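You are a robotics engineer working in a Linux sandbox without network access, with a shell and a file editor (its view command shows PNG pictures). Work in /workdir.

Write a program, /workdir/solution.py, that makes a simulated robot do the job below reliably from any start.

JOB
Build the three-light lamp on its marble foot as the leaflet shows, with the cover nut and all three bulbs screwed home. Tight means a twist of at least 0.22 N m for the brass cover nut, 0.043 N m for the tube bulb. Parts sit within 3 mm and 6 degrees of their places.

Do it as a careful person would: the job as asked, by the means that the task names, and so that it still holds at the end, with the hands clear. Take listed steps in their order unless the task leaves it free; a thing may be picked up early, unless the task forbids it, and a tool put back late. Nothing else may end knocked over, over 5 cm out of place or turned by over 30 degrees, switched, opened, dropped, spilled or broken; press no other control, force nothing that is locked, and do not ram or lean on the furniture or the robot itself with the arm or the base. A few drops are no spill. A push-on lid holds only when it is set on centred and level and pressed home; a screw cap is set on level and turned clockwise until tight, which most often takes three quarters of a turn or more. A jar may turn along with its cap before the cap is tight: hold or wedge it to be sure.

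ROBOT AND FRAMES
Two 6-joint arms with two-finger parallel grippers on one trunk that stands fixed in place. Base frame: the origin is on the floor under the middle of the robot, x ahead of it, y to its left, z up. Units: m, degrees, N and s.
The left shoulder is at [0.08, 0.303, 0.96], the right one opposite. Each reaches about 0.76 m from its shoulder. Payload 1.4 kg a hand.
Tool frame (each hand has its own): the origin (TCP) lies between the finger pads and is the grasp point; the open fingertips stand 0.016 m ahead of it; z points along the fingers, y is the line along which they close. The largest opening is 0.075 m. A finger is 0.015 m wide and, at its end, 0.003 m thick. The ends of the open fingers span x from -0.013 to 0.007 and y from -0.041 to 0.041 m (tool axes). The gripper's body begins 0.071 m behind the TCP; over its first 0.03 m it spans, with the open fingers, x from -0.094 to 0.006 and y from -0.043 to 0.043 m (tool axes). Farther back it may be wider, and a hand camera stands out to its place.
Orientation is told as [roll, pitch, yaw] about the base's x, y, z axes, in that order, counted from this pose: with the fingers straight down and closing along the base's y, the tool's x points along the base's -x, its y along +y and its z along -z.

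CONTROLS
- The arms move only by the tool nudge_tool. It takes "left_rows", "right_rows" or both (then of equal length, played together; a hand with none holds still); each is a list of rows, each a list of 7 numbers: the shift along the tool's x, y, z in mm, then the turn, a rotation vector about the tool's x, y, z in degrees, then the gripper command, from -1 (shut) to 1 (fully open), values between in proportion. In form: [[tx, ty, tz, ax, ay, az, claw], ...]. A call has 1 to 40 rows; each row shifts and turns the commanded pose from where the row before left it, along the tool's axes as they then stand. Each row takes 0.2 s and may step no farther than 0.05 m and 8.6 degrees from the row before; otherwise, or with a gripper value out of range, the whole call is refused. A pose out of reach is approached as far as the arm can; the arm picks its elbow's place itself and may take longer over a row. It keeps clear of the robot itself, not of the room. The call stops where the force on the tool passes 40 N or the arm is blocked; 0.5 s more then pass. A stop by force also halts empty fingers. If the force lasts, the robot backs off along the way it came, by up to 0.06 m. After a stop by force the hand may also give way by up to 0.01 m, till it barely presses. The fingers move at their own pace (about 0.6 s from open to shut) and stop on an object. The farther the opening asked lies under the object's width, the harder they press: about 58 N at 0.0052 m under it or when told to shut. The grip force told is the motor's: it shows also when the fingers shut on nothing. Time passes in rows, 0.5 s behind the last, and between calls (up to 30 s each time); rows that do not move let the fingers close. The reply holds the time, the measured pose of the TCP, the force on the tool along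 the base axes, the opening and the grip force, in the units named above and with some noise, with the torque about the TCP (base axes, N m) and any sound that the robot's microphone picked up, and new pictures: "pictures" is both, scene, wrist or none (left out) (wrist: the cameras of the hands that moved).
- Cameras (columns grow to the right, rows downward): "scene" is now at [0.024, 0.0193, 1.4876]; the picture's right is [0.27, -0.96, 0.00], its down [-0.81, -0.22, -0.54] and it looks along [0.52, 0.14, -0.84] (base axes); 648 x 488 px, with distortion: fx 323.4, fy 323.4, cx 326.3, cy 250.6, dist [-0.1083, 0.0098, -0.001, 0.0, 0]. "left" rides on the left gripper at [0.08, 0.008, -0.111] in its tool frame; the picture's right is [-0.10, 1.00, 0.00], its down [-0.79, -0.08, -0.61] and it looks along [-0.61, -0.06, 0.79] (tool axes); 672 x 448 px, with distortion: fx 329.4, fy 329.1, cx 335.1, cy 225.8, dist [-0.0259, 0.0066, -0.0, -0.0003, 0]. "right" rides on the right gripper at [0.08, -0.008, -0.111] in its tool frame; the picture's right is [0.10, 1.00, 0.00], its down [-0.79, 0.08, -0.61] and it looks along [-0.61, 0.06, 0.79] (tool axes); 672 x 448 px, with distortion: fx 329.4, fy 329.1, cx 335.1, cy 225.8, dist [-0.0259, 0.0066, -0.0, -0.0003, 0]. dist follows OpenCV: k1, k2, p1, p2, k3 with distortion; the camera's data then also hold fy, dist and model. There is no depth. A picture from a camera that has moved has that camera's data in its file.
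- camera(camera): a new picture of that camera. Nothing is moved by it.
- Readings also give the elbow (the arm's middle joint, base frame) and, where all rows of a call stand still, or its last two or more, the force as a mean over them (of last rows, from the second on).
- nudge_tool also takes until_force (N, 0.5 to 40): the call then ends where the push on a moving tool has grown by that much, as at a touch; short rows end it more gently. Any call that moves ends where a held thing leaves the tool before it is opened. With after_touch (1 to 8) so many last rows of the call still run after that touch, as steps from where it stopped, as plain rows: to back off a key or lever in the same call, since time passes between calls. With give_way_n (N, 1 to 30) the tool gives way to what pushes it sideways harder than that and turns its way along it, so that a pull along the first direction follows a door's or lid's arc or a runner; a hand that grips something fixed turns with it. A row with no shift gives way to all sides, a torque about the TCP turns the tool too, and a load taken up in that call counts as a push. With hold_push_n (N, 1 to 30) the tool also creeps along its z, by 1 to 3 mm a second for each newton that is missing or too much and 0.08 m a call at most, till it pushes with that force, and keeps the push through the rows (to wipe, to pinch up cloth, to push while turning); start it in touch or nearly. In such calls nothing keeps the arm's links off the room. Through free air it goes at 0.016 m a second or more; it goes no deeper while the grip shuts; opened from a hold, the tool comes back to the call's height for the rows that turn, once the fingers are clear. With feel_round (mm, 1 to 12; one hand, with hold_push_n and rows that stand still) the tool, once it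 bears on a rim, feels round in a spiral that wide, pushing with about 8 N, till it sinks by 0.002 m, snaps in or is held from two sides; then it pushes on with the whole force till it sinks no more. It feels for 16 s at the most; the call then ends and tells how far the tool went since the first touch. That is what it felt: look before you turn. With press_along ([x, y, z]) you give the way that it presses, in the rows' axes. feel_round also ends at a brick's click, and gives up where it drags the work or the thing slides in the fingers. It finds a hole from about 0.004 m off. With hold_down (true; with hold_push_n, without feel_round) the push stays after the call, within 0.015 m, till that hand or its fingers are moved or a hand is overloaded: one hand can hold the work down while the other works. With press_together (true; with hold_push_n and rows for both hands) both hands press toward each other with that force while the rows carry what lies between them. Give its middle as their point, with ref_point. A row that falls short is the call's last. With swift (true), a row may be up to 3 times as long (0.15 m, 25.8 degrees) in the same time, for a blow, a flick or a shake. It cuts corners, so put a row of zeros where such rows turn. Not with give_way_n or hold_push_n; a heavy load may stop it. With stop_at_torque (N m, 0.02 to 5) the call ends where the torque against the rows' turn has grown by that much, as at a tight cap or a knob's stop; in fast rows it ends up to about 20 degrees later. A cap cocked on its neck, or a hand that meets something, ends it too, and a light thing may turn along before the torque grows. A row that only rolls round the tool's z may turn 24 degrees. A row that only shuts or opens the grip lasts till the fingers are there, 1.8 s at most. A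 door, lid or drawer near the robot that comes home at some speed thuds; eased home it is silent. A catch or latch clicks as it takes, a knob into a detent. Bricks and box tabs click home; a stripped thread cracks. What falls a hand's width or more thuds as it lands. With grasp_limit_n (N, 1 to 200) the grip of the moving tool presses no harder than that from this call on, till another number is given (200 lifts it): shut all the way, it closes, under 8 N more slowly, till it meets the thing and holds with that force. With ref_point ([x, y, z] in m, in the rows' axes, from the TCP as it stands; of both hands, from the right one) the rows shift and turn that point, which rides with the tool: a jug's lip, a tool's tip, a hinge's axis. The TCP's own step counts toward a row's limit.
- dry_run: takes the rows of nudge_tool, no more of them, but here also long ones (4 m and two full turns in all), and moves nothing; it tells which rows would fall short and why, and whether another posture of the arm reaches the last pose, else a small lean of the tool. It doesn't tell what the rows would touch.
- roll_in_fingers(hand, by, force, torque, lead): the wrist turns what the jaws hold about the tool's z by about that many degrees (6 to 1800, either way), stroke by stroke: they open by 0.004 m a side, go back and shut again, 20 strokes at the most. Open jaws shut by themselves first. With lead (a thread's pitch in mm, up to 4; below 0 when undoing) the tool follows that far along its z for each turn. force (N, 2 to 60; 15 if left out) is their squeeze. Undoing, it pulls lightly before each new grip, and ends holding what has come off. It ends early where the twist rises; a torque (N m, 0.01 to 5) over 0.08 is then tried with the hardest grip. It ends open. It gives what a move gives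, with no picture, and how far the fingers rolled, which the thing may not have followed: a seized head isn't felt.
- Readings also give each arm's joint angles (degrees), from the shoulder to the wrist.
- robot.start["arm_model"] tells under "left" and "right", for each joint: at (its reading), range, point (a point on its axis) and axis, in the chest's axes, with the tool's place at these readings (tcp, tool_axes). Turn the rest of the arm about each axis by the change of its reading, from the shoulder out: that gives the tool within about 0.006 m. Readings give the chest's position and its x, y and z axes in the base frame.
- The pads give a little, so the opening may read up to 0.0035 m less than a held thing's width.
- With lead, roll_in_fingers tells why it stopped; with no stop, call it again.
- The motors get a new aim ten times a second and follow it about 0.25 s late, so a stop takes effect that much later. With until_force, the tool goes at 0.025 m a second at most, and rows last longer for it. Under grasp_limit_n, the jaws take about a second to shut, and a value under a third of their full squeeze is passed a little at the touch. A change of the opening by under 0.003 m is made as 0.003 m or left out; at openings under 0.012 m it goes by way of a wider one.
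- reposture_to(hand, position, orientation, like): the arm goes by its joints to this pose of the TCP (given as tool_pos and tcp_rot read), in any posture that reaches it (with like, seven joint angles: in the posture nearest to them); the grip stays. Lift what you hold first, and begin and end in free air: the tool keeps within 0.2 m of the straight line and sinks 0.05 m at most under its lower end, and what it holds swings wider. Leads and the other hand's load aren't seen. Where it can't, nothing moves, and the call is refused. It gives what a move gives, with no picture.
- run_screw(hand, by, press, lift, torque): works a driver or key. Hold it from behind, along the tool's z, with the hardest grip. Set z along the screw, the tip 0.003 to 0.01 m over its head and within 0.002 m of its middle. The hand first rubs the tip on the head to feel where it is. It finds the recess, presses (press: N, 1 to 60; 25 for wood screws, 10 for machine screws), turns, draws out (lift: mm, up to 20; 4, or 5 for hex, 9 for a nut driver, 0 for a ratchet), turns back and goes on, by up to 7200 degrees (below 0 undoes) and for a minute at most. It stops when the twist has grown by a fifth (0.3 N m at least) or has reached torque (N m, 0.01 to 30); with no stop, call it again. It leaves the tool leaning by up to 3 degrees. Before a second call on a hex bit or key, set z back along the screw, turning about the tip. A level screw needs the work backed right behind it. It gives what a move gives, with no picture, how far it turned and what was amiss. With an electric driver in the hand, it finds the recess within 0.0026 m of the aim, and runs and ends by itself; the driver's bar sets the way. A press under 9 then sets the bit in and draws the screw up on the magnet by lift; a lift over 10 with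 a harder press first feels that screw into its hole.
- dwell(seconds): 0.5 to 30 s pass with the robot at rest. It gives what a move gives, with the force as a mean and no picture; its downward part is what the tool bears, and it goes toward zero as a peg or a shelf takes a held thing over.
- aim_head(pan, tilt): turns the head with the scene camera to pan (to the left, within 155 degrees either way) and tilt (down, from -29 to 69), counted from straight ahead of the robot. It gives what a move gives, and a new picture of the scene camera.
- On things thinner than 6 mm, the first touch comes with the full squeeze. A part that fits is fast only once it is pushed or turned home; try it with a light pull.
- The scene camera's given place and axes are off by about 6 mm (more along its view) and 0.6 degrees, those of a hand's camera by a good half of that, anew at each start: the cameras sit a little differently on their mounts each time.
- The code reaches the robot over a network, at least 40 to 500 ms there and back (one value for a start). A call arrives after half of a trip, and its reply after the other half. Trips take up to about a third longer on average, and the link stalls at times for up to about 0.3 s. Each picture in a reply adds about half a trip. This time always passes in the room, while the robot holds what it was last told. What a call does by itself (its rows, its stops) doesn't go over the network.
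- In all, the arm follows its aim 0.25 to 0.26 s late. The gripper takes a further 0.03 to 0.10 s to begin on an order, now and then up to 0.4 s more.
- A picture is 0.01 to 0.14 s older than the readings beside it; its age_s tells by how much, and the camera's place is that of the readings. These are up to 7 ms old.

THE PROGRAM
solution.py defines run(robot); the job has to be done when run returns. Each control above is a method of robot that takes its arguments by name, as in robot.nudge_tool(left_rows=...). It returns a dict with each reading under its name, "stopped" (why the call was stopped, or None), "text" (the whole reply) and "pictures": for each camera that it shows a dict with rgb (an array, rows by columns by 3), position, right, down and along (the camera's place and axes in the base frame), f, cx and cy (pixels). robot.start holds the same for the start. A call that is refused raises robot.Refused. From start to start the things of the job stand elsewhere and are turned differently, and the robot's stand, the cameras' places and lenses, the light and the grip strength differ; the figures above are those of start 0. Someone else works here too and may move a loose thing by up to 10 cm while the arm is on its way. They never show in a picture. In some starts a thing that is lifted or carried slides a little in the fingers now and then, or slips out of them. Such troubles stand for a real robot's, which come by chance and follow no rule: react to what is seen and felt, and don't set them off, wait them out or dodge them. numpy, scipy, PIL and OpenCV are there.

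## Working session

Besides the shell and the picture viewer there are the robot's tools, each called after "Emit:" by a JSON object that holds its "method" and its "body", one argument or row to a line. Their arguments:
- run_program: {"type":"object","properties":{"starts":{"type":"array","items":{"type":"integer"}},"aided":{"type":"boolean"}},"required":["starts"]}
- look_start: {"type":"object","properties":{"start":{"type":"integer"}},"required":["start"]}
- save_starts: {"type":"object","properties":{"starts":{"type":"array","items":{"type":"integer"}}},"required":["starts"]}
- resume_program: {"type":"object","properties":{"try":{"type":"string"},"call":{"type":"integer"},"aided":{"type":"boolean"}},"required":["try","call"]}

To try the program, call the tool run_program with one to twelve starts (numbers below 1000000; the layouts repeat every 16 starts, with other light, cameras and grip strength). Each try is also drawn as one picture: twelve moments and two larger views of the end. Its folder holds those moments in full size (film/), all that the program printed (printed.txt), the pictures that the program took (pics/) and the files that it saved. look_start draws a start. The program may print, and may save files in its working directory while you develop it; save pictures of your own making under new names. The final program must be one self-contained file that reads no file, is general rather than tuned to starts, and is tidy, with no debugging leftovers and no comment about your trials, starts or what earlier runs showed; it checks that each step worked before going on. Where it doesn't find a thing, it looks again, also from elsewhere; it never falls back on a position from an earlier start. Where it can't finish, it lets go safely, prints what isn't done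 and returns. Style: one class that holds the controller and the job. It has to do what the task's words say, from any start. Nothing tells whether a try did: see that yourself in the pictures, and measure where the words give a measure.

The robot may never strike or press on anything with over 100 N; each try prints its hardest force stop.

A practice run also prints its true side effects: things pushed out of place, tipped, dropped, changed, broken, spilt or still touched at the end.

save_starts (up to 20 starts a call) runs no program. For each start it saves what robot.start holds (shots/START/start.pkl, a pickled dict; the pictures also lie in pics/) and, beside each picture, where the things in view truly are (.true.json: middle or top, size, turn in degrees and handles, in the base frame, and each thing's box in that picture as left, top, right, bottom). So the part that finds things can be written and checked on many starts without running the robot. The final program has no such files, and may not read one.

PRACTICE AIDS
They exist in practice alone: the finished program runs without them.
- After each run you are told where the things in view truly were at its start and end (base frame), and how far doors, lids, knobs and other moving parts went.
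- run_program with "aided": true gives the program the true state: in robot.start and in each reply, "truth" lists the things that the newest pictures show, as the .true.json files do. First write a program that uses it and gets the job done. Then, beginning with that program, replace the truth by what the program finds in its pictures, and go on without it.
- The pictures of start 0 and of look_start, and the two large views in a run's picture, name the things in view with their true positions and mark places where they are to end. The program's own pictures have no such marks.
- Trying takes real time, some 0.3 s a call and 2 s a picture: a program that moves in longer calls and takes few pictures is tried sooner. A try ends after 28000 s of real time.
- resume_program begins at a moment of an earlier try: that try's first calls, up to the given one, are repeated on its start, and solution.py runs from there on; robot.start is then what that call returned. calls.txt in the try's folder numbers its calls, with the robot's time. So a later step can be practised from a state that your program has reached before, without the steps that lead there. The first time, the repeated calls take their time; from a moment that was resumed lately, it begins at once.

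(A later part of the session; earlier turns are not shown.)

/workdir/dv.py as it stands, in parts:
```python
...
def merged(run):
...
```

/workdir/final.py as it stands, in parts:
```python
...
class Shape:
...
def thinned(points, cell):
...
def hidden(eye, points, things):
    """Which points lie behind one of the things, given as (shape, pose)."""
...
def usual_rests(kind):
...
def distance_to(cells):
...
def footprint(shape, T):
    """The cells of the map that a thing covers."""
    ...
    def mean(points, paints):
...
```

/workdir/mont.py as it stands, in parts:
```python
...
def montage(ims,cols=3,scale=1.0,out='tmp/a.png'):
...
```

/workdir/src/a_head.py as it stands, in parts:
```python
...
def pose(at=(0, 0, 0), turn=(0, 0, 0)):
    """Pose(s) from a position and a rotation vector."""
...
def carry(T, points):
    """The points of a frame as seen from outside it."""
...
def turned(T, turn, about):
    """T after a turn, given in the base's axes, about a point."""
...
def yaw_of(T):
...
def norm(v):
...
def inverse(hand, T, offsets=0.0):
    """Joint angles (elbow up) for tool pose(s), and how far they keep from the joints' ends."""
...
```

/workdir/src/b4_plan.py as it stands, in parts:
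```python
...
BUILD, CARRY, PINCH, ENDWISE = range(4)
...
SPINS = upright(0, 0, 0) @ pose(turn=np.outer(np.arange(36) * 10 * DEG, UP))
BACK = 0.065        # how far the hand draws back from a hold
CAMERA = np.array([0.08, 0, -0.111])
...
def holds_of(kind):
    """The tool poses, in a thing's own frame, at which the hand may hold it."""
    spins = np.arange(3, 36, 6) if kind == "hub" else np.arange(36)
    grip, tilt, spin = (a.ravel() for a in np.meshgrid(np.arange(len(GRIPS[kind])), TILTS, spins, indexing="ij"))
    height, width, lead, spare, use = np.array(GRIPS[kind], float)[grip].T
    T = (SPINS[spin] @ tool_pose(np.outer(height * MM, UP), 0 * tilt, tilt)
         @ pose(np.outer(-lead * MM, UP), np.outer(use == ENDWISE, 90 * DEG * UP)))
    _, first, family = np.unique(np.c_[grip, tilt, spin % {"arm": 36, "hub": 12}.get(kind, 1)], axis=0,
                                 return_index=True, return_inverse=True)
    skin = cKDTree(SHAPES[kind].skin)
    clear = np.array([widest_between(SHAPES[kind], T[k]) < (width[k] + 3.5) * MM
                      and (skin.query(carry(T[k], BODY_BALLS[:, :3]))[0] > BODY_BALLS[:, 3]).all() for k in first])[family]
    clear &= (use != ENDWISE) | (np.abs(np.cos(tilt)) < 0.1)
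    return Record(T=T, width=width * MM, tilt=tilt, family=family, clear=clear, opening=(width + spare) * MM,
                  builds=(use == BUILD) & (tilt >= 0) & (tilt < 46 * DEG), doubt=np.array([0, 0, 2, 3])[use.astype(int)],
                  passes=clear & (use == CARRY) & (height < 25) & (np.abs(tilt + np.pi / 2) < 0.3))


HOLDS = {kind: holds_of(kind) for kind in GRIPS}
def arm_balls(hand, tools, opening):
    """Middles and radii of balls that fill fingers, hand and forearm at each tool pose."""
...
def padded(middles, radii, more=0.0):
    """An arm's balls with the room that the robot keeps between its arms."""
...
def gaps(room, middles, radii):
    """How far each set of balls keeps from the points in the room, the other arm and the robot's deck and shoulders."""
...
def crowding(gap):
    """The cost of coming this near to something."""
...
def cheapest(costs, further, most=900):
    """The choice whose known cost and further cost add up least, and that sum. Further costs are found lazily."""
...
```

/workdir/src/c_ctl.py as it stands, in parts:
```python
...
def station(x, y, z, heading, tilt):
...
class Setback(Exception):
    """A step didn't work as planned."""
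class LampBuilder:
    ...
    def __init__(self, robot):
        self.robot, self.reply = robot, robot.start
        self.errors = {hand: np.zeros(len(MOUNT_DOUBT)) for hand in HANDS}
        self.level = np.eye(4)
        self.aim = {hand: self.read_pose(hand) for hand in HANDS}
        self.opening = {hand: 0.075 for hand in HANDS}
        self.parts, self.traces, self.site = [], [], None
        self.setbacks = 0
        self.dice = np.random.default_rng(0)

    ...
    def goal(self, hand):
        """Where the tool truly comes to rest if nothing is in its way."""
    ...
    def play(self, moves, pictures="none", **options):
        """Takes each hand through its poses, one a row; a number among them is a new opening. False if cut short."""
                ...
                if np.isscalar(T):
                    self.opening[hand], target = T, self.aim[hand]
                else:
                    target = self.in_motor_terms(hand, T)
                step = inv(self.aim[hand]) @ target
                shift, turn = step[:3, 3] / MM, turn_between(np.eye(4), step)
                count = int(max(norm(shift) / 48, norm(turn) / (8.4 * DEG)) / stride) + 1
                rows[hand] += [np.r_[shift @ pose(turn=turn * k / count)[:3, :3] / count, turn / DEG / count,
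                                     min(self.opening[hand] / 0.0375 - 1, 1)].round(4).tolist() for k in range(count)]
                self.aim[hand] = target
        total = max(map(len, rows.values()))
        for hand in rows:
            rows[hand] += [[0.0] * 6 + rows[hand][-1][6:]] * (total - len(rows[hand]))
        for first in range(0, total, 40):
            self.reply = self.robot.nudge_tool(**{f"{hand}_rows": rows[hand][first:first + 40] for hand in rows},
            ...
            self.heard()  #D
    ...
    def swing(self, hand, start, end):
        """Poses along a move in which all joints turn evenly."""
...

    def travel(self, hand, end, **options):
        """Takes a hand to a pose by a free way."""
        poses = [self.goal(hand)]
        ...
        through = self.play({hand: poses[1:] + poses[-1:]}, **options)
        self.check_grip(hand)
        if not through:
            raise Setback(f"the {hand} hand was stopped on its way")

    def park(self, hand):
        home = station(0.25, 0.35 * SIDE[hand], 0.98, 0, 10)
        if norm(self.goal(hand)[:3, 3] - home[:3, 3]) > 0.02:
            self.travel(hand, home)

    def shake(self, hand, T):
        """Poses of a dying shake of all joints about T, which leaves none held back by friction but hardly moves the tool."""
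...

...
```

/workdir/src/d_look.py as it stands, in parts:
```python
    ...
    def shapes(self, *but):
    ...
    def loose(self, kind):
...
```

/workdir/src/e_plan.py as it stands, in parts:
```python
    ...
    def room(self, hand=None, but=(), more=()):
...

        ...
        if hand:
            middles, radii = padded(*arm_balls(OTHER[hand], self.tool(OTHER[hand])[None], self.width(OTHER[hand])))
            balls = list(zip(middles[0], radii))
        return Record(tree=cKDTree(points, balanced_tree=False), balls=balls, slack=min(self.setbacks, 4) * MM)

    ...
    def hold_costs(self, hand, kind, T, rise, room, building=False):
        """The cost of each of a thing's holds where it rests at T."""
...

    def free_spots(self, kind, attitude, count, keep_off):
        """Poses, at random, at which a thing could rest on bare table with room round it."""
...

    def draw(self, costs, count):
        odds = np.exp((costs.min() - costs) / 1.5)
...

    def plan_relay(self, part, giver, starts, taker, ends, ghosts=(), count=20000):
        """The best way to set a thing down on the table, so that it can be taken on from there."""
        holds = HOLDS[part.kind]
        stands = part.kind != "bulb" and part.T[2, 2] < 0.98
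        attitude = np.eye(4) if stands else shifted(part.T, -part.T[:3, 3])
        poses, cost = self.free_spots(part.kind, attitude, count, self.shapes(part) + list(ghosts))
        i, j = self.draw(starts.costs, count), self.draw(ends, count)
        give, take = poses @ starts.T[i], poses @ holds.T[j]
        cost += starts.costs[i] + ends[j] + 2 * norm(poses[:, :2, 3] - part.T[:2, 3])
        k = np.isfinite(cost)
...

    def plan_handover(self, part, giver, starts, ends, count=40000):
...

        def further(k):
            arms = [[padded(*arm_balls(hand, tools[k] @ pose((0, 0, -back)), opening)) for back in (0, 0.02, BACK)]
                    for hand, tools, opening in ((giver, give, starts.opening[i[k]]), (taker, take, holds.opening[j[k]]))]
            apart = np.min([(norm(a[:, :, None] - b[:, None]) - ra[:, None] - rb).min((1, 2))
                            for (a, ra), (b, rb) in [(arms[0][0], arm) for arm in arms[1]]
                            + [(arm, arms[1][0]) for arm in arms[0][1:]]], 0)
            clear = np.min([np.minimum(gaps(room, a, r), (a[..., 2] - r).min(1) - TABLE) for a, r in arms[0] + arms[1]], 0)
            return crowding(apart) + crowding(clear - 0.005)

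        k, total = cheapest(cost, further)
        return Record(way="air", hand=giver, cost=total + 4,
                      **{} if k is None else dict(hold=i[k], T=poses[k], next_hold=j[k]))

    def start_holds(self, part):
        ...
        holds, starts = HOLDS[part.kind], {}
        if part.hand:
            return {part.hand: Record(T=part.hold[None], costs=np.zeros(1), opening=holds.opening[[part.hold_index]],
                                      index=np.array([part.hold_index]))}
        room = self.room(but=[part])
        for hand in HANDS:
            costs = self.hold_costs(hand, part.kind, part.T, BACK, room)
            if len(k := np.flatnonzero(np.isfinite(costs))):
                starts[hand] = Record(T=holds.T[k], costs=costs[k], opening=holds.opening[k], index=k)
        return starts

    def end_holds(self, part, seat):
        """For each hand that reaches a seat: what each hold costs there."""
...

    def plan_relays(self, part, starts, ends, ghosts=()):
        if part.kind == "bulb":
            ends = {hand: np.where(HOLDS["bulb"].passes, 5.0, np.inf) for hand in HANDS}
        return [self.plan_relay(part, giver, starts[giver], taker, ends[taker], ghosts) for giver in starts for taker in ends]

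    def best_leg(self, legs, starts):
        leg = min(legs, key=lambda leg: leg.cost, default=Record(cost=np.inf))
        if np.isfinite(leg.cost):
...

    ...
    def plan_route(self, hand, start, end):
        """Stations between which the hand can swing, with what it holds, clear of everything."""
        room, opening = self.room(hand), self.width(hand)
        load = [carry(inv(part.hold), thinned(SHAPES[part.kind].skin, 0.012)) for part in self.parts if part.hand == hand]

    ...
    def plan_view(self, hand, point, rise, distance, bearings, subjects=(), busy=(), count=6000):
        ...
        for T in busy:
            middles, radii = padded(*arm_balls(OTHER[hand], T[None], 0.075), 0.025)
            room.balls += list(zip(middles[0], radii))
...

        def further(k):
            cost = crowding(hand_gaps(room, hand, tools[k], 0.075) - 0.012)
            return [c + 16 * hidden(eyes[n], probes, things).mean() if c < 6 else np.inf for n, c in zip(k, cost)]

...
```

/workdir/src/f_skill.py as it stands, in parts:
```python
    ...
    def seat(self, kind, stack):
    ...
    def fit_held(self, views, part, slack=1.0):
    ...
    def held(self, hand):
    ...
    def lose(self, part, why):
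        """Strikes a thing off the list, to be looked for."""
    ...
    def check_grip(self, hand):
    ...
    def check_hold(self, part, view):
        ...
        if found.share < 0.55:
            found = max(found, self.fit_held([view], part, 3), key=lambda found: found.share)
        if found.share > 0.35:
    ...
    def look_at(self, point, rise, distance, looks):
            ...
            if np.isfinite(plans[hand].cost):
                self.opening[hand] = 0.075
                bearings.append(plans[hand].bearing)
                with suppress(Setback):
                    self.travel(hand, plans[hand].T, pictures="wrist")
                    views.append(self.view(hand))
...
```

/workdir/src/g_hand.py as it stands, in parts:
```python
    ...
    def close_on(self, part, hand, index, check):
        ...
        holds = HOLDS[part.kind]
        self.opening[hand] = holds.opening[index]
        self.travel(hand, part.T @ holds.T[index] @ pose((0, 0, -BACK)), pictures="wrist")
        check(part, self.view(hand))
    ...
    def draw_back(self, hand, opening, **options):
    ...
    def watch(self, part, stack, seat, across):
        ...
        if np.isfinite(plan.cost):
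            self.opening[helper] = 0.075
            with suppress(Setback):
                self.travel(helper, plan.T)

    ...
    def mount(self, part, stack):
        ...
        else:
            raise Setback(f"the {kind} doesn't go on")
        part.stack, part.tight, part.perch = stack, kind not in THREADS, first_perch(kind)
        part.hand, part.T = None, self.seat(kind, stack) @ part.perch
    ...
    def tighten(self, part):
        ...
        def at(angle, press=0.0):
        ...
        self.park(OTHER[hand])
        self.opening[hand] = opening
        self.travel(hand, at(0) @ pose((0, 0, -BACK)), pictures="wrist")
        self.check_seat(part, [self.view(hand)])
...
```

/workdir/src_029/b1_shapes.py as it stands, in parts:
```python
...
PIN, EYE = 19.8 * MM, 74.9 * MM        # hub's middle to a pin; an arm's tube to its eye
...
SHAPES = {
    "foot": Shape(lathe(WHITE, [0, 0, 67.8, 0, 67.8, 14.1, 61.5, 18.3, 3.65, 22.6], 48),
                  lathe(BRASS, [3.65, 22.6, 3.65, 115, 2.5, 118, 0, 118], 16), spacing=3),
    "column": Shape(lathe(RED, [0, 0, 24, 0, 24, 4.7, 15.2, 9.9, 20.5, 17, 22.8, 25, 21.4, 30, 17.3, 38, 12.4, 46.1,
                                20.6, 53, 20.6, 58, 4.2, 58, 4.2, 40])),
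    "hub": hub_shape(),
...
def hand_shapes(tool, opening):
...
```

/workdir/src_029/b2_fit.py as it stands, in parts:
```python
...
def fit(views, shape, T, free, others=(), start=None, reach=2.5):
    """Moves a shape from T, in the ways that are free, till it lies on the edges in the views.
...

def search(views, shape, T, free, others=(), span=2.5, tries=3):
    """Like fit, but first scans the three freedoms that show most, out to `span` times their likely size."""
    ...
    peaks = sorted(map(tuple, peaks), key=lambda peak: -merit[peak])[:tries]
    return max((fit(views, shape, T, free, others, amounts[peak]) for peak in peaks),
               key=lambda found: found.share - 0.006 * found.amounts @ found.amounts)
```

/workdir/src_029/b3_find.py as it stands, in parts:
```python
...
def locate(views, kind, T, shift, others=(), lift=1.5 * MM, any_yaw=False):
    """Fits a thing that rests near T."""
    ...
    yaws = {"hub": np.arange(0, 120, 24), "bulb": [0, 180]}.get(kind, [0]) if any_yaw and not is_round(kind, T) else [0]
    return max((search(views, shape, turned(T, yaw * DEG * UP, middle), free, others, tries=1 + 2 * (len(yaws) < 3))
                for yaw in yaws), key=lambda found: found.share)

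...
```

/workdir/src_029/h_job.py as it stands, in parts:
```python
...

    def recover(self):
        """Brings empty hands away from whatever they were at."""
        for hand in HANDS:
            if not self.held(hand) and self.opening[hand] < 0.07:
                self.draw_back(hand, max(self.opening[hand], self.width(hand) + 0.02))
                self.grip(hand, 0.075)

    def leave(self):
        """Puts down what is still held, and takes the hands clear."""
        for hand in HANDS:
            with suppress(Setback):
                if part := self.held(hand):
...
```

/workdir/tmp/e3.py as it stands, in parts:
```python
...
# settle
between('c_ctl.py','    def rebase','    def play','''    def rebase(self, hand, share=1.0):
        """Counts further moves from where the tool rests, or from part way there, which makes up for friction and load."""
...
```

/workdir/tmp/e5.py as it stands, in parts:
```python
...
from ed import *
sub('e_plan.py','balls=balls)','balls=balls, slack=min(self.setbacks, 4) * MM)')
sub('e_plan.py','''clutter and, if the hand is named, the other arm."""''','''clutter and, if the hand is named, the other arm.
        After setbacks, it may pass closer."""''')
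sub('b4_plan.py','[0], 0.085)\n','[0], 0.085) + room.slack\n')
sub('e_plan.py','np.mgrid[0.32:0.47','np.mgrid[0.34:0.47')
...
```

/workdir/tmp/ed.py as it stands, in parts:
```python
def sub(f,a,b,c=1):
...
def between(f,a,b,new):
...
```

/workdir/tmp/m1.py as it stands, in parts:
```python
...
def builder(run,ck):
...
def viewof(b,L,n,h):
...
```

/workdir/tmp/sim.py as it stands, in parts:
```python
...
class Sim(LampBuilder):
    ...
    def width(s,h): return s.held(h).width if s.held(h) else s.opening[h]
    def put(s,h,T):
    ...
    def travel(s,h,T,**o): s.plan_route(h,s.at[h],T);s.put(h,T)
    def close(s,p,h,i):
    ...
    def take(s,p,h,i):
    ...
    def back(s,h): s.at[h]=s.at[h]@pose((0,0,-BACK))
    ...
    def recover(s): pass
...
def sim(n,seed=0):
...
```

View /workdir/tmp/a.png

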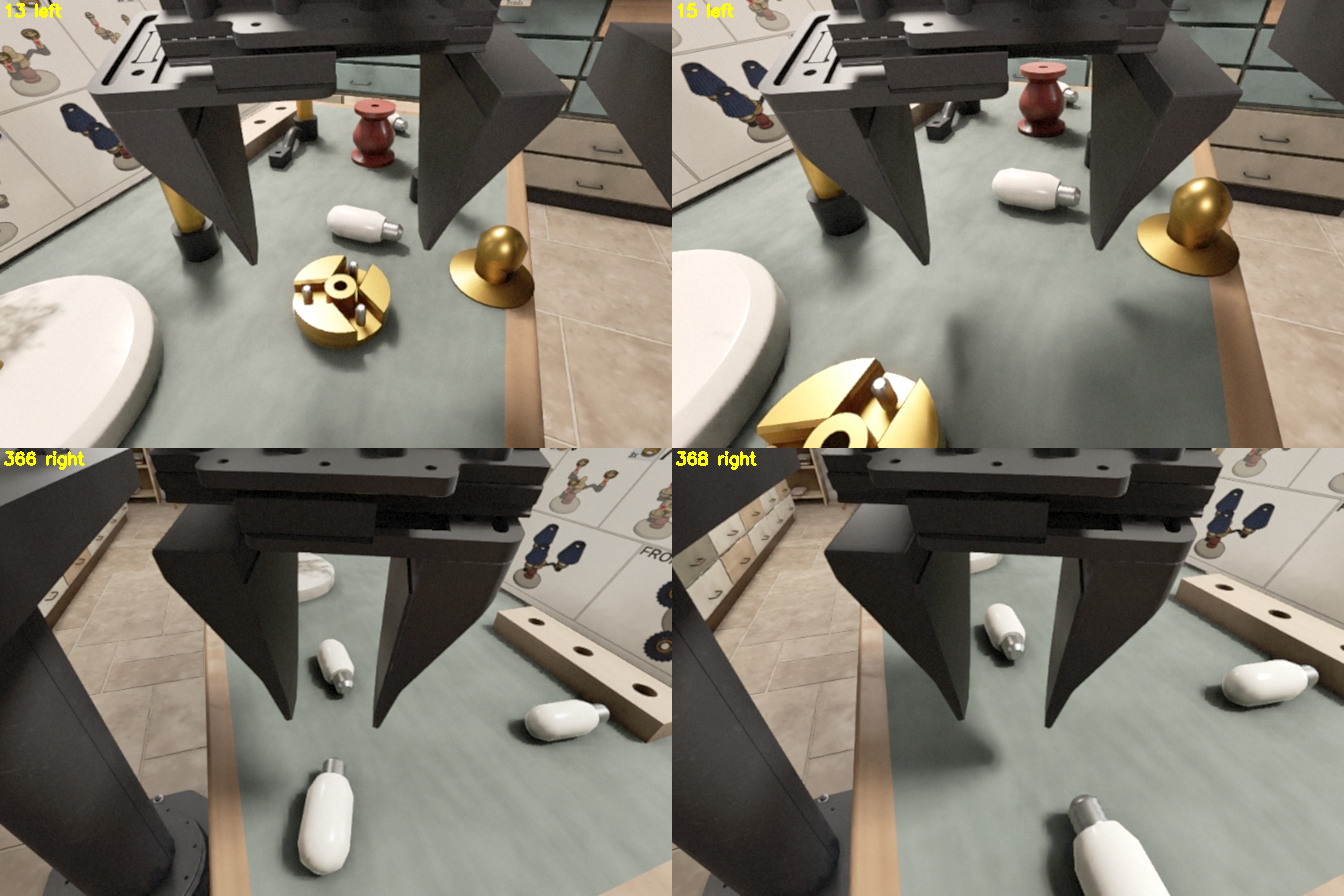

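```bash
cd /workdir && cat tmp/ed.py && cp -r src src_034 && cat > tmp/e1.py <<'E'
import sys;sys.path.insert(0,'/workdir/tmp')
from ed import *
sub('b2_fit.py','''def search(views,''','''def likeliest(fits):
    """The fit that explains most. Outline that a fit hides counts as poorly found, so hiding a dim edge doesn't pay."""
    longest = max(found.length for found in fits) + 1
    return max(fits, key=lambda found: (found.share - 0.25) * found.length / longest - 0.006 * found.amounts @ found.amounts)


def search(views,''')
sub('b2_fit.py','''    return max((fit(views, shape, T, free, others, amounts[peak]) for peak in peaks),
               key=lambda found: found.share - 0.006 * found.amounts @ found.amounts)''','''    return likeliest([fit(views, shape, T, free, others, amounts[peak]) for peak in peaks])''')
sub('b3_find.py','''    return max((search(views, shape, turned(T, yaw * DEG * UP, middle), free, others, tries=1 + 2 * (len(yaws) < 3))
                for yaw in yaws), key=lambda found: found.share)''','''    return likeliest([search(views, shape, turned(T, yaw * DEG * UP, middle), free, others, tries=1 + 2 * (len(yaws) < 3))
                      for yaw in yaws])''')
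E
python tmp/e1.py; cat > tmp/t1.py <<'E'
import sys;sys.path.insert(0,'/workdir/tmp')
from m1 import *
run='034_start43';b=builder(run,132);L=merged('runs/'+run)
b.say=lambda *a:None
part=min(b.loose('arm'),key=lambda p:norm(p.T[:2,3]-np.array(L[135]['left_tool_pos'][:2])))
ims=[];print(yaw_of(part.T)/DEG)
for n in(133,135):
    v=viewof(b,L,n,'left')
    for dy in (0,-8,8,16,-16):
        f=locate([v],'arm',turned(part.T,dy*DEG*UP,part.T[:3,3]),3*MM,b.shapes(part));print(n,dy,round(yaw_of(f.T)/DEG,1),round(f.share,2),round(f.length),round((f.share-.25)*f.length))
        ims.append(draw(v,[(SHAPES['arm'],f.T)],300,f'{n} {dy}'))
montage(ims,5)
E
python tmp/t1.py
```

```text
def sub(f,a,b,c=1):
    f='/workdir/src/'+f;s=open(f).read();assert a in s,(f,a);open(f,'w').write(s.replace(a,b,c))
def between(f,a,b,new):
    f='/workdir/src/'+f;s=open(f).read();i=s.index(a);j=s.index(b,i) if b else len(s);open(f,'w').write(s[:i]+new+s[j:])
170.2621440617825
133 0 172.2 0.75 727 360
133 -8 162.1 0.8 575 315
133 8 172.0 0.74 728 360
133 16 -174.5 0.6 792 276
133 -16 153.1 0.8 575 316
135 0 171.9 0.73 853 410
135 -8 155.3 0.79 698 379
135 8 171.9 0.73 853 412
135 16 -178.2 0.63 886 338
135 -16 154.5 0.79 672 361
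```

View /workdir/tmp/a.png

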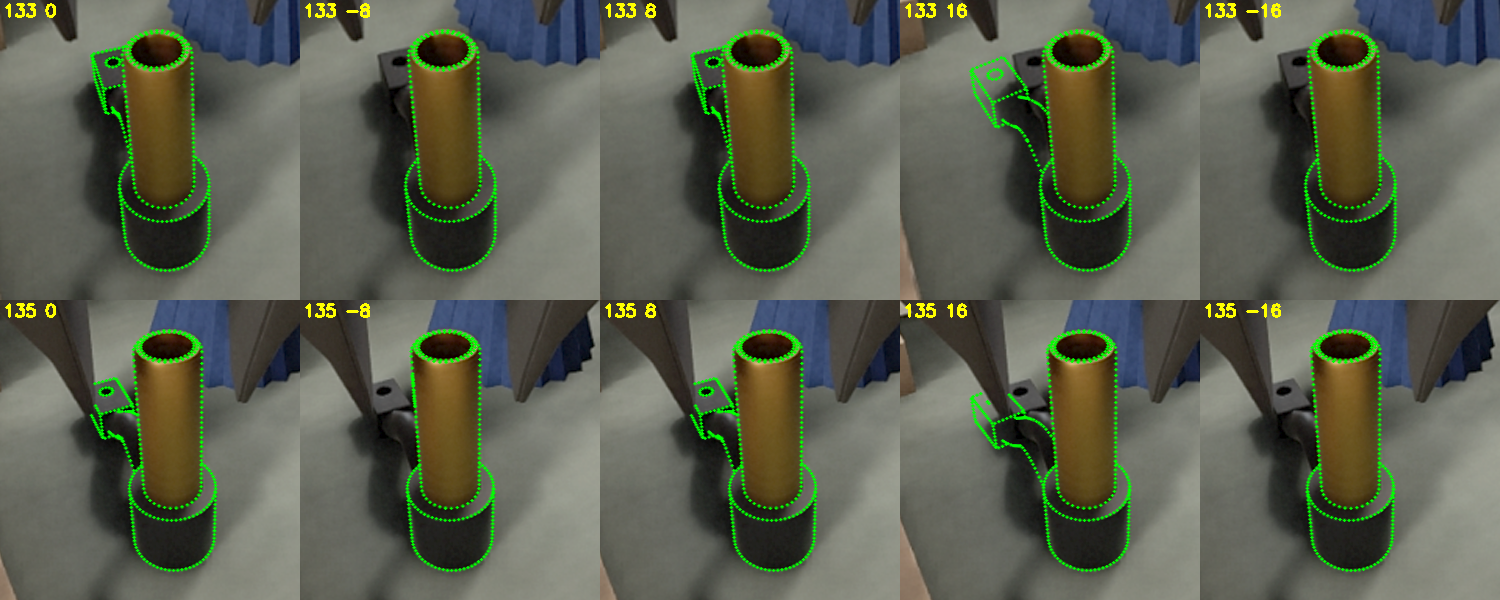

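```bash
cd /workdir && cat > tmp/e2.py <<'E'
import sys;sys.path.insert(0,'/workdir/tmp')
from ed import *
# eye visibility
sub('b4_plan.py','''    return Record(T=T, width=width * MM, tilt=tilt, family=family, clear=clear, opening=(width + spare) * MM,
                  builds=(use == BUILD) & (tilt >= 0) & (tilt < 46 * DEG), doubt=np.array([0, 0, 2, 3])[use.astype(int)],
                  passes=''','''    builds, doubt = (use == BUILD) & (tilt >= 0) & (tilt < 46 * DEG), np.array([0.0, 0, 2, 3])[use.astype(int)]
    if kind == "arm":
        eye = np.array([(x, y, 14) for x in (-5, 5) for y in (-10, 0, 10)]) * MM - (EYE, 0, 0)
        doubt[builds] = [2 * hidden(carry(tool, CAMERA), eye, [(SHAPES[kind], np.eye(4)), *hand_shapes(tool, 0.019)]).mean()
                         for tool in T[builds]]
    return Record(T=T, width=width * MM, tilt=tilt, family=family, clear=clear, opening=(width + spare) * MM,
                  builds=builds, doubt=doubt, passes=''')
# hand-over widths
between('e_plan.py','''        def further(k):
            arms = [[padded(''','''        k, total = cheapest(cost, further)
        return Record(way="air"''','''        def further(k):
            ways = []
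            for hand, tools, shut, wide in ((giver, give[k], starts.width[i[k]], starts.opening[i[k]]),
                                            (taker, take[k], holds.width[j[k]], holds.opening[j[k]])):
                stages = [(0, shut), (0, (shut + wide) / 2), *[(back, wide) for back in (0, 0.012, 0.03, BACK)]]
                ways.append([padded(*arm_balls(hand, tools @ pose((0, 0, -back)), opening)) for back, opening in stages])
            pairs = [(ways[0][0], arm) for arm in ways[1]] + [(arm, ways[1][0]) for arm in ways[0][1:]]
            apart = np.min([(norm(a[:, :, None] - b[:, None]) - ra[:, None] - rb).min((1, 2)) for (a, ra), (b, rb) in pairs], 0)
            clear = np.min([np.minimum(gaps(room, a, r), (a[..., 2] - r).min(1) - TABLE) for a, r in ways[0][2:] + ways[1][2:]], 0)
            return crowding(apart) + crowding(clear - 0.005)

''')
between('e_plan.py','''        if part.hand:
            return {part.hand: Record(T=part.hold[None]''','''    def end_holds''','''        if part.hand:
            k = np.array([part.hold_index])
            return {part.hand: Record(T=part.hold[None], costs=np.zeros(1), width=holds.width[k], opening=holds.opening[k], index=k)}
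        room = self.room(but=[part])
        for hand in HANDS:
            costs = self.hold_costs(hand, part.kind, part.T, BACK, room)
            if len(k := np.flatnonzero(np.isfinite(costs))):
                starts[hand] = Record(T=holds.T[k], costs=costs[k], width=holds.width[k], opening=holds.opening[k], index=k)
        return starts

''')
sub('e_plan.py','''self.tool(OTHER[hand])[None], self.width(OTHER[hand])))
            balls = list''','''self.tool(OTHER[hand])[None], self.width(OTHER[hand])))
            radii[radii > 0.013] += 8 * MM
            balls = list''')
# retrace
sub('c_ctl.py','''        self.check_grip(hand)
        if not through:
            raise Setback(f"the {hand} hand was stopped on its way")''','''        self.check_grip(hand)
        if not through:
            reached = norm((poses - self.tool(hand))[:, :3, 3]).argmin()
            self.play({hand: poses[reached::-1][:6]})
            raise Setback(f"the {hand} hand was stopped on its way")''')
between('h_job.py','''    def recover(self):''','''    def leave(self):''','''    def recover(self):
        """Brings empty hands away from whatever they were at."""
        empty = [hand for hand in HANDS if not self.held(hand)]
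        for hand in empty:
            if self.opening[hand] < 0.07:
                self.draw_back(hand, max(self.opening[hand], self.width(hand) + 0.02))
        for hand in empty + empty:
            with suppress(Setback):
                self.park(hand)

''')
sub('c_ctl.py','''        if norm(self.goal(hand)[:3, 3] - home[:3, 3]) > 0.02:
            self.travel(hand, home)''','''        if norm(self.goal(hand)[:3, 3] - home[:3, 3]) > 0.02:
            self.travel(hand, home)''')
E
python tmp/e2.py && python - <<'E'
import sys;sys.path.insert(0,'/workdir')
import time;t=time.time()
from dv import *
print(time.time()-t)
H=HOLDS['arm'];d=H.doubt[H.builds].reshape(-1,36);print(np.round(d*3).astype(int));print(H.clear[H.builds].reshape(-1,36).astype(int))
print(SHAPES['arm'].corners.min(0),SHAPES['arm'].corners.max(0))
E
sed -n 80,93p src/b1_shapes.py; cat tmp/sim.py
```

```text
0.6526710987091064
[[0 0 0 0 0 0 0 0 0 0 0 0 0 0 2 6 6 3 1 3 6 6 2 0 0 0 0 0 0 0 0 0 0 0 0 0]
 [0 0 0 0 0 0 0 0 0 0 0 0 0 0 2 4 6 6 6 6 6 4 2 0 0 0 0 0 0 0 0 0 0 0 0 0]
 [0 0 0 0 0 0 0 0 0 0 0 0 0 0 0 2 5 6 6 6 5 2 0 0 0 0 0 0 0 0 0 0 0 0 0 0]
 [0 0 0 0 0 0 0 0 0 0 0 0 0 0 0 1 4 6 6 6 4 1 0 0 0 0 0 0 0 0 0 0 0 0 0 0]
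 [0 0 0 0 0 0 0 0 0 0 0 0 0 0 0 0 2 5 6 5 2 0 0 0 0 0 0 0 0 0 0 0 0 0 0 0]
 [0 0 0 0 0 0 0 0 0 0 0 0 0 0 0 0 1 4 6 4 1 0 0 0 0 0 0 0 0 0 0 0 0 0 0 0]
 [0 0 0 0 0 0 0 0 0 0 0 0 0 0 0 0 1 4 6 4 1 0 0 0 0 0 0 0 0 0 0 0 0 0 0 0]]
[[1 1 1 1 1 1 1 1 1 1 1 1 1 1 1 1 1 1 1 1 1 1 1 1 1 1 1 1 1 1 1 1 1 1 1 1]
 [1 1 1 1 1 1 1 1 1 1 1 1 1 1 1 1 1 1 1 1 1 1 1 1 1 1 1 1 1 1 1 1 1 1 1 1]
 [1 1 1 1 1 1 1 1 1 1 1 1 1 1 1 1 1 1 1 1 1 1 1 1 1 1 1 1 1 1 1 1 1 1 1 1]
 [1 1 1 1 1 1 1 1 1 1 1 1 1 1 1 1 1 1 1 1 1 1 1 1 1 1 1 1 1 1 1 1 1 1 1 1]
 [1 1 1 1 1 1 1 1 1 1 1 1 1 1 1 1 1 1 1 1 1 1 1 1 1 1 1 1 1 1 1 1 1 1 1 1]
 [1 1 1 1 1 1 1 1 1 1 1 1 1 1 1 1 1 1 1 1 1 1 1 1 1 1 1 1 1 1 1 1 1 1 1 1]
 [1 1 1 1 1 1 1 1 1 1 1 1 1 1 1 1 1 1 1 1 1 1 1 1 1 1 1 1 1 1 1 1 1 1 1 1]]
[-0.08 -0.01  0.  ] [0.01 0.01 0.08]
    plate = lathe(BRASS, [0, 0, rim, 0, rim, floor, boss, floor, boss, boss_top, 4, boss_top, 4, 0], 36)
    return Shape(plate, *[spun(loft, k * 120 * DEG) for loft in third for k in range(3)],
                 blank=lambda x, y, z: (abs(z - floor) < 0.1) & (np.cos(3 * np.arctan2(y, x)) < 0.6))


def arm_shape(base=14.4, seat=25.0, tube=9.65, inner=-83.3, outer=-60.2, half=7.55, high=13.9, neck=5.8):
    x, z = np.linspace(outer, 1 - base, 11), 7 + 12.2 * np.sin(np.linspace(0, np.pi, 11)) ** 1.5
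    slope = np.arctan(np.gradient(z, x))[:, None]
    c, s = neck * np.cos(np.arange(12) * 30 * DEG), neck * np.sin(np.arange(12) * 30 * DEG)
    bow = np.stack(np.broadcast_arrays(x[:, None] - s * np.sin(slope), c, z[:, None] + s * np.cos(slope)), -1)
    return Shape(lathe(BLACK, [0, 0, base, 0, base, seat, tube, seat, tube, seat + 0.1]),
                 lathe(BRASS, [tube, seat, tube, 78.5, tube - 1.2, 80, 7.45, 80, 7.45, 60]),
                 stack(BLACK, [oblong(inner, outer, -half, half)] * 2, [0, high]), (bow, BLACK),
                 lathe(BLACK, [3.1, high, 3.1, high + 0.1, 0, high + 0.1], 12, (-EYE / MM, 0, 0)))
"""planning-only run of the whole job"""
import sys;sys.path.insert(0,'/workdir')
from dv import *
class Sim(LampBuilder):
    def say(s,*a):
        if a[0]=='leg': s.log.append(f'{a[1]}:{a[2][0]}{a[3][0].upper()}{a[4]:.0f}')
        if a[0]=='SETBACK': s.log.append(f'<<{a[1]}>>')
        if a[0]=='site': s.log.append('site %.2f %.2f %d'%(*a[1],a[2]))
        if a[0]=='view' and a[2]>9: s.log.append(f'(view {a[2]:.0f})')
        if a[0]=='strokes': s.log.append(f'[{a[1][0].upper()}{a[4]}]')
    def tool(s,h): return s.at[h]
    goal=tool
    def width(s,h): return s.held(h).width if s.held(h) else s.opening[h]
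    def put(s,h,T):
        s.at[h]=T
        if p:=s.held(h): p.T=T@inv(p.hold)
    def travel(s,h,T,**o): s.plan_route(h,s.at[h],T);s.put(h,T)
    def close(s,p,h,i):
        H=HOLDS[p.kind];s.opening[h]=H.opening[i];s.travel(h,p.T@H.T[i]@pose((0,0,-BACK)));s.at[h]=p.T@H.T[i]
        p.hand,p.hold,p.hold_index,p.width=h,H.T[i]@pose(s.dice.normal(0,1.2*MM,3)*(1,0,1),s.dice.normal(0,.9*DEG,3)),i,H.width[i]
    def take(s,p,h,i):
        s.park(OTHER[h]);s.close(p,h,i);s.put(h,shifted(s.at[h],BACK*UP))
    def back(s,h): s.at[h]=s.at[h]@pose((0,0,-BACK))
    def set_down(s,p,T):
        h=p.hand;s.travel(h,shifted(T,.04*UP)@p.hold);s.put(h,T@p.hold);p.hand=None;s.back(h)
    def hand_over(s,p,leg):
        g=p.hand;s.travel(g,leg.T@p.hold);s.close(p,OTHER[g],leg.next_hold);s.back(g);s.park(g)
    def mount(s,p,stack):
        h,kind=p.hand,p.kind;entry=SEATS[kind][1]*MM;turn,cost=s.best_turn(p,s.seat(kind,stack))
        if not np.isfinite(cost): raise Setback(f"{kind} can't be brought")
        seat=seat_on(np.eye(4),kind,stack)@turn;s.travel(h,s.over(p,seat,entry+.025));s.put(h,s.over(p,seat,entry+.01));was=s.at[OTHER[h]]
        s.watch(p,STEM if kind=='arm' else stack,seat,carry(p.T,mouth_of(kind))-carry(s.at[h],CAMERA))
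        if was is s.at[OTHER[h]]: s.log.append('(no view)')
        if kind=='arm':
            was=s.at[OTHER[h]];s.watch(p,STEM,seat,carry(p.T,mouth_of(kind))-carry(was,CAMERA))
            if was is s.at[OTHER[h]]: s.log.append('(no view 2)')
        s.put(h,s.over(p,seat,0));p.stack,p.tight,p.perch=stack,kind not in THREADS,np.eye(4);p.hand,p.T=None,s.seat(kind,stack);s.back(h)
    def tighten(s,p):
        h,hold,sw=s.plan_strokes(p);s.park(OTHER[h]);s.opening[h]=GRIPS[p.kind][0][1]*MM+.018;s.travel(h,p.T@hold@pose((0,0,-BACK)));p.tight=True
    def recover(s): pass
import io,contextlib
def sim(n,seed=0):
    b=stated(n);b.__class__=Sim;b.robot=Replay;b.log=[];b.dice=np.random.default_rng(seed);b.at={h:station(*SURVEY[h][-1]) for h in HANDS};t=time.time()
    b.site=b.plan_site()
    with contextlib.redirect_stdout(io.StringIO()): b.work();b.leave()
    print(n,'LEFT',len(b.open_places()),round(time.time()-t),' '.join(b.log),flush=True);return b
if __name__=='__main__':
    for n in sys.argv[1:]: sim(int(n))
```

```bash
cd /workdir && cat > tmp/e3.py <<'E'
import sys;sys.path.insert(0,'/workdir/tmp')
from ed import *
between('c_ctl.py','''    def travel(self''','''    def shake(self''','''    def travel(self, hand, end, opening=None, **options):
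        """Takes a hand to a pose by a free way. Its fingers narrow as it sets out, but widen only on arrival."""
        opening = opening or self.opening[hand]
        self.opening[hand] = min(opening, self.opening[hand])
        poses = [self.goal(hand)]
        for T in self.plan_route(hand, poses[0], end):
            poses += self.swing(hand, poses[-1], T)
        through = self.play({hand: poses[1:] + [opening]}, **options)
        self.check_grip(hand)
        if not through:
            reached = norm((poses - self.tool(hand))[:, :3, 3]).argmin()
            self.play({hand: poses[reached::-1][:6]})
            raise Setback(f"the {hand} hand was stopped on its way")

    def park(self, hand):
        home = station(0.25, 0.35 * SIDE[hand], 0.98, 0, 10)
        if norm(self.goal(hand)[:3, 3] - home[:3, 3]) > 0.02:
            self.travel(hand, home, None if self.held(hand) else WIDE)

''')
sub('c_ctl.py','self.opening = {hand: 0.075 for','self.opening = {hand: WIDE for')
sub('c_ctl.py','min(self.opening[hand] / 0.0375 - 1, 1)','min(2 * self.opening[hand] / WIDE - 1, 1)')
sub('b4_plan.py','''BACK = 0.065 ''','''WIDE = 0.075        # the largest opening
BACK = 0.065 ''')
sub('e_plan.py','room, opening = self.room(hand), self.width(hand)','room, opening = self.room(hand), self.opening[hand] or self.width(hand)')
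sub('e_plan.py','T[None], 0.075), 0.025)','T[None], WIDE), 0.025)')
sub('e_plan.py','tools[k], 0.075) - 0.012','tools[k], WIDE) - 0.012')
sub('f_skill.py','''                self.opening[hand] = 0.075
''','')
sub('f_skill.py','self.travel(hand, plans[hand].T, pictures','self.travel(hand, plans[hand].T, WIDE, pictures')
sub('g_hand.py','''        self.opening[hand] = holds.opening[index]
        self.travel(hand, part.T @ holds.T[index] @ pose((0, 0, -BACK)), pictures''','''        self.travel(hand, part.T @ holds.T[index] @ pose((0, 0, -BACK)), holds.opening[index], pictures''')
sub('g_hand.py','''            self.opening[helper] = 0.075
''','')
sub('g_hand.py','self.travel(helper, plan.T)','self.travel(helper, plan.T, WIDE)')
sub('g_hand.py','''        self.opening[hand] = opening
        self.travel(hand, at(0) @ pose((0, 0, -BACK)), pictures''','''        self.travel(hand, at(0) @ pose((0, 0, -BACK)), opening, pictures''')
# relays
between('e_plan.py','''    def free_spots(self''','''    def draw(self''','''    def free_spots(self, kind, count, keep_off):
        """Poses, at random, at which a thing could rest on bare table with room round it, and their costs."""
        covered = np.any([footprint(*thing) for thing in keep_off], 0)
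        room = np.minimum(distance_to(~self.free) + 5 * MM, distance_to(covered))
        cells = np.argwhere(room > 0.02)
        spots = MAP[tuple(cells[self.dice.integers(len(cells), size=count)].T)]
        poses = pose(np.c_[spots, 0 * spots[:, 0]], np.outer(self.dice.uniform(0, 2 * np.pi, count), UP)) @ usual_rests(kind)[0]
        rim = np.round((carry(poses, thinned(SHAPES[kind].corners, 15 * MM))[..., :2] - MAP[0, 0]) / CELL).astype(int)
        gap = room[tuple(np.moveaxis(np.clip(rim, 0, np.array(room.shape) - 1), -1, 0))].min(1)
        return poses, np.where(gap > 0.015, (np.maximum(0.04 - gap, 0) / 0.015) ** 2, np.inf)

    def free_holes(self, block, count):
        """Poses, at random, at which a bulb could stand in the block, and their costs."""
        poses = block.T @ pose(np.outer(self.dice.choice(HOLES, count) * MM, (1, 0, 0)) + 4 * MM * UP)
        taken = np.any([norm((poses - bulb.T)[:, :3, 3]) < 0.01 for bulb in self.loose("bulb")], 0)
        return poses @ SPINS[self.dice.integers(36, size=count)], np.where(taken, np.inf, 0)

''')
between('e_plan.py','''        stands = part.kind != "bulb"''','''        give, take = poses @ starts.T[i], poses @ holds.T[j]
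        cost += starts''','''        i = self.draw(starts.costs, count)
        poses, cost = self.free_spots(part.kind, count, self.shapes(part) + list(ghosts))
        if part.kind == "bulb" and part.hand and holds.builds[part.hold_index] and self.loose("block"):
            poses, cost = self.free_holes(self.loose("block")[0], count)
        elif part.kind == "bulb":       # lying, and rolled so that the hand is on top
            rolls = self.dice.normal(0, 15 * DEG, count) - np.arctan2(starts.T[i, 1, 2], starts.T[i, 0, 2])
            poses, ends = poses @ pose(turn=np.outer(rolls, UP)), np.where(holds.passes, 5.0, np.inf)
        j = self.draw(ends, count)
''')
between('e_plan.py','''        if part.kind == "bulb":
            ends = {hand''','''    def best_leg''','''        return [self.plan_relay(part, giver, starts[giver], taker, ends[taker], ghosts) for giver in starts
                for taker in (HANDS if part.kind == "bulb" else ends)]

''')
E
python tmp/e3.py; grep -n "plan_relay" src/*.py
```

```text
src/e_plan.py:69:    def plan_relay(self, part, giver, starts, taker, ends, ghosts=(), count=20000):
src/e_plan.py:147:    def plan_relays(self, part, starts, ends, ghosts=()):
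src/e_plan.py:148:        return [self.plan_relay(part, giver, starts[giver], taker, ends[taker], ghosts) for giver in starts
src/e_plan.py:178:            legs += self.plan_relays(part, starts, ends, lamp_at(self.site))
src/h_job.py:21:        self.follow(part, self.best_leg(self.plan_relays(part, starts, ends, lamp_at(self.site)), starts))
```

```bash
cd /workdir && cat > tmp/e4.py <<'E'
import sys;sys.path.insert(0,'/workdir/tmp')
from ed import *
sub('e_plan.py','''        i = self.draw(starts.costs, count)
        poses, cost = self.free_spots''','''        i, j = self.draw(starts.costs, count), self.draw(ends, count)
        poses, cost = self.free_spots''')
sub('e_plan.py','''            poses, ends = poses @ pose(turn=np.outer(rolls, UP)), np.where(holds.passes, 5.0, np.inf)
        j = self.draw(ends, count)
''','''            poses = poses @ pose(turn=np.outer(rolls, UP))
''')
between('e_plan.py','''        return [self.plan_relay(part, giver, starts[giver], taker, ends[taker], ghosts) for giver in starts
''','''    def best_leg''','''        if part.kind == "bulb":
            ends = {hand: np.where(HOLDS["bulb"].passes | HOLDS["bulb"].builds, 5.0, np.inf) for hand in HANDS}
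        return [self.plan_relay(part, giver, starts[giver], taker, ends[taker], ghosts) for giver in starts for taker in ends]

''')
sub('e_plan.py','ghosts=(), count=20000','ghosts=(), count=30000')
sub('g_hand.py','''        else:
            raise Setback(f"the {kind} doesn't go on")''','''        else:
            if self.setbacks and kind != "bulb":        # it may sit otherwise in the fingers than is thought
                self.clear(part)
                self.lose(part, "doesn't go on, and is to be taken anew")
            raise Setback(f"the {kind} doesn't go on")''')
sub('f_skill.py','''found = max(found, self.fit_held([view], part, 3), key=lambda found: found.share)''','''found = likeliest([found, self.fit_held([view], part, 3)])''')
s=open('/workdir/tmp/sim.py').read()
s=s.replace("def travel(s,h,T,**o): s.plan_route(h,s.at[h],T);s.put(h,T)","def travel(s,h,T,opening=None,**o):\n        opening=opening or s.opening[h];s.opening[h]=min(opening,s.opening[h]);s.plan_route(h,s.at[h],T);s.put(h,T);s.opening[h]=opening")
s=s.replace("s.opening[h]=H.opening[i];s.travel(h,p.T@H.T[i]@pose((0,0,-BACK)));s.at[h]=p.T@H.T[i]","s.travel(h,p.T@H.T[i]@pose((0,0,-BACK)),H.opening[i]);s.at[h]=p.T@H.T[i];s.opening[h]=0")
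s=s.replace("def back(s,h): s.at[h]=s.at[h]@pose((0,0,-BACK))","def back(s,h,o): s.at[h]=s.at[h]@pose((0,0,-BACK));s.opening[h]=o")
s=s.replace("p.hand=None;s.back(h)","p.hand=None;s.back(h,HOLDS[p.kind].opening[p.hold_index])").replace("s.close(p,OTHER[g],leg.next_hold);s.back(g)","o=HOLDS[p.kind].opening[p.hold_index];s.close(p,OTHER[g],leg.next_hold);s.back(g,o)").replace("s.seat(kind,stack);s.back(h)","s.seat(kind,stack);s.back(h,HOLDS[p.kind].opening[p.hold_index])")
s=s.replace("s.opening[h]=GRIPS[p.kind][0][1]*MM+.018;s.travel(h,p.T@hold@pose((0,0,-BACK)))","s.travel(h,p.T@hold@pose((0,0,-BACK)),GRIPS[p.kind][0][1]*MM+.018)")
s=s.replace("    def recover(s): pass","    def draw_back(s,h,o,**k): s.back(h,o)")
open('/workdir/tmp/sim.py','w').write(s)
E
python tmp/e4.py; (python tmp/sim.py 0 1 2 3 4 5 6 7 > tmp/s0.txt 2>&1 &  python tmp/sim.py 8 9 10 11 12 13 14 15 > tmp/s1.txt 2>&1; wait); cat tmp/s0.txt tmp/s1.txt | sed -E 's/(column|hub|cup|sleeve|shade|nut):d[LR][0-3] //g'
```

```text
0 LEFT 0 45 site 0.34 -0.03 10 nut:tL5 foot:tL0 arm:dL0 arm:dL0 arm:dR5 [R16] bulb:aL6 bulb:dR0 [R10] bulb:tR12 bulb:aR6 bulb:dL0 [L14] bulb:tR12 bulb:aR7 bulb:dL0 [R15] shade:dL1
1 LEFT 0 36 site 0.38 0.04 0 arm:dR1 arm:tR5 arm:dL0 arm:dR0 [L14] bulb:aR6 bulb:dL0 [L10] bulb:aR5 bulb:dL0 [L12] bulb:tR12 bulb:aR5 bulb:dL0 [R12] shade:dL0
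2 LEFT 0 51 site 0.36 0.02 20 nut:tR5 column:tL5 hub:tL5 bulb:tL15 foot:tL0 arm:dL0 arm:dR5 arm:dR1 [L16] bulb:aL7 bulb:dR0 [L10] bulb:aR6 bulb:dL0 [L12] bulb:tR10 bulb:aR7 bulb:dL0 [R12] shade:dL1
3 LEFT 0 49 site 0.34 -0.01 30 bulb:tR13 arm:tL5 foot:tL0 arm:dL0 arm:dR3 arm:dR0 [L16] cup:dR4 bulb:aR8 bulb:dL0 [L11] bulb:tR10 bulb:aR6 bulb:dL0 [L15] bulb:tR9 bulb:aR7 bulb:dL0 [R13] shade:dL1
4 LEFT 0 32 site 0.34 -0.02 90 arm:tL5 foot:tL0 arm:dR0 arm:dL0 arm:dR0 [L16] (no view) sleeve:dR6 bulb:aR7 bulb:dL0 [R11] bulb:aR5 bulb:dL0 [L14] bulb:aR6 bulb:dL0 [R14] (no view)
5 LEFT 0 46 site 0.35 0.00 30 arm:tL5 arm:tR5 bulb:tR14 foot:tL0 arm:dL1 arm:dR0 arm:dR4 [L16] bulb:aR7 bulb:dL1 [L11] bulb:aR6 bulb:dL0 [R13] bulb:tL14 bulb:aL6 bulb:dR0 [L14] shade:dL0
6 LEFT 0 33 site 0.36 0.01 10 bulb:tL13 arm:tL5 foot:tL0 arm:dR1 arm:dL0 arm:dR0 [L15] bulb:dR1 [L11] bulb:aL6 bulb:dR0 [L12] bulb:tR12 bulb:aR6 bulb:dL0 [R12] shade:dL1
7 LEFT 0 36 site 0.34 0.03 110 column:tR5 arm:tL5 foot:tL0 arm:dR0 arm:dL0 arm:dR0 [L16] bulb:aR7 bulb:dL0 [L11] bulb:aR10 bulb:dL0 [L13] bulb:tR13 bulb:aR6 bulb:dL0 [R14] shade:dL0
8 LEFT 0 34 site 0.41 0.04 10 nut:tL5 foot:tL0 arm:dR1 arm:dR0 arm:dR7 (view 9) [L13] bulb:aR6 bulb:dL1 [L9] bulb:aR7 bulb:dL0 [R12] bulb:tR10 bulb:aR7 bulb:dL0 [L12] shade:dL1
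9 LEFT 0 45 site 0.36 -0.04 10 nut:tL5 bulb:tR11 foot:tL0 arm:dR0 arm:tR6 arm:dL0 arm:tR5 arm:dR0 [R16] bulb:aR6 bulb:dL0 [R11] bulb:aR7 bulb:dL0 [R13] bulb:tR9 bulb:aR7 bulb:dL0 [R15] shade:dL1
10 LEFT 0 52 site 0.34 0.00 60 hub:tL5 foot:tL0 arm:dL0 arm:dR0 arm:dR0 [R16] bulb:aR6 bulb:dL0 [L11] bulb:tR10 bulb:aR7 bulb:dL0 [R11] bulb:tR13 bulb:aR6 bulb:dL0 [R12] shade:dL0
11 LEFT 0 62 site 0.36 0.00 100 cup:tL5 sleeve:tR4 foot:tR0 arm:dR0 arm:tR10 arm:dL0 arm:dR0 [R15] (no view) bulb:tR9 bulb:aR7 bulb:dL1 [R11] bulb:tR13 bulb:aR7 bulb:dL0 [L13] bulb:tR13 bulb:aR6 bulb:dL0 [R13] shade:dL0
12 LEFT 0 40 site 0.36 -0.01 0 cup:tL5 foot:tL0 arm:dR0 arm:dR9 (no view 2) arm:dR2 [R16] bulb:aR5 bulb:dL0 [R10] bulb:aR7 bulb:dL0 [L13] bulb:tR11 bulb:aR6 bulb:dL0 [R14] shade:dL1
13 LEFT 0 44 site 0.36 0.04 110 foot:tL0 arm:dR0 arm:dL3 arm:dR0 [L16] bulb:aR7 bulb:dL0 [L11] bulb:tR10 bulb:aR7 bulb:dL0 [L12] bulb:tR12 bulb:aR6 bulb:dL0 [R12] shade:dL0
14 LEFT 0 36 site 0.34 0.02 30 arm:tL5 foot:tL0 arm:dL0 arm:dR4 arm:dR1 <<no free way for the left hand>> [L16] bulb:aR6 bulb:dL0 [L11] bulb:aR8 bulb:dL0 [L12] bulb:tR10 bulb:aR6 bulb:dL0 [R12] shade:dL1
15 LEFT 0 30 site 0.36 -0.01 0 cup:tR5 foot:tL0 arm:dR0 arm:dL2 arm:dR0 [R16] bulb:aR6 bulb:dL0 [R11] bulb:aR7 bulb:dL0 [L14] bulb:aR9 bulb:dL0 [R14] shade:dL1
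```

```bash
cd /workdir && cat > tmp/r1.py <<'E'
import sys;sys.path.insert(0,'/workdir/tmp')
from sim import *
old=Sim.plan_route
def pr(s,h,a,b):
    try: return old(s,h,a,b)
    except Setback:
        room=s.room(h);op=s.opening[h] or s.width(h);T=np.array([a,b]);m,r=arm_balls(h,T,op)
        noarm=Record(tree=room.tree,balls=[],slack=0);far=Record(tree=cKDTree([[9,9,9]]),balls=room.balls,slack=0);none=Record(tree=far.tree,balls=[],slack=0)
        print('FAIL',h,len(s.log),s.log[-1],'things',gaps(noarm,m,r)/MM,'arm',gaps(far,m,r)/MM,'body',gaps(none,m,r)/MM,'\n  from',a[:3,3],np.degrees(inverse(h,a)[0]),'to',b[:3,3],np.degrees(inverse(h,b)[0]),'other',s.at[OTHER[h]][:3,3],s.held(h) and s.held(h).kind)
        ok=0;st=s.dice
        s.dice=np.random.default_rng(5)
        for k in range(5):
            try: old(s,h,a,b);ok+=1
            except Setback: pass
        s.dice=st;print('  retry ok',ok)
        raise
Sim.plan_route=pr
for n in sys.argv[1:]: sim(int(n))
E
(python tmp/r1.py 14 4 > tmp/s0.txt 2>&1 &  python tmp/r1.py 11 12 > tmp/s1.txt 2>&1; wait); cat tmp/s0.txt tmp/s1.txt | grep -v LEFT
```

```text
(no output)
```

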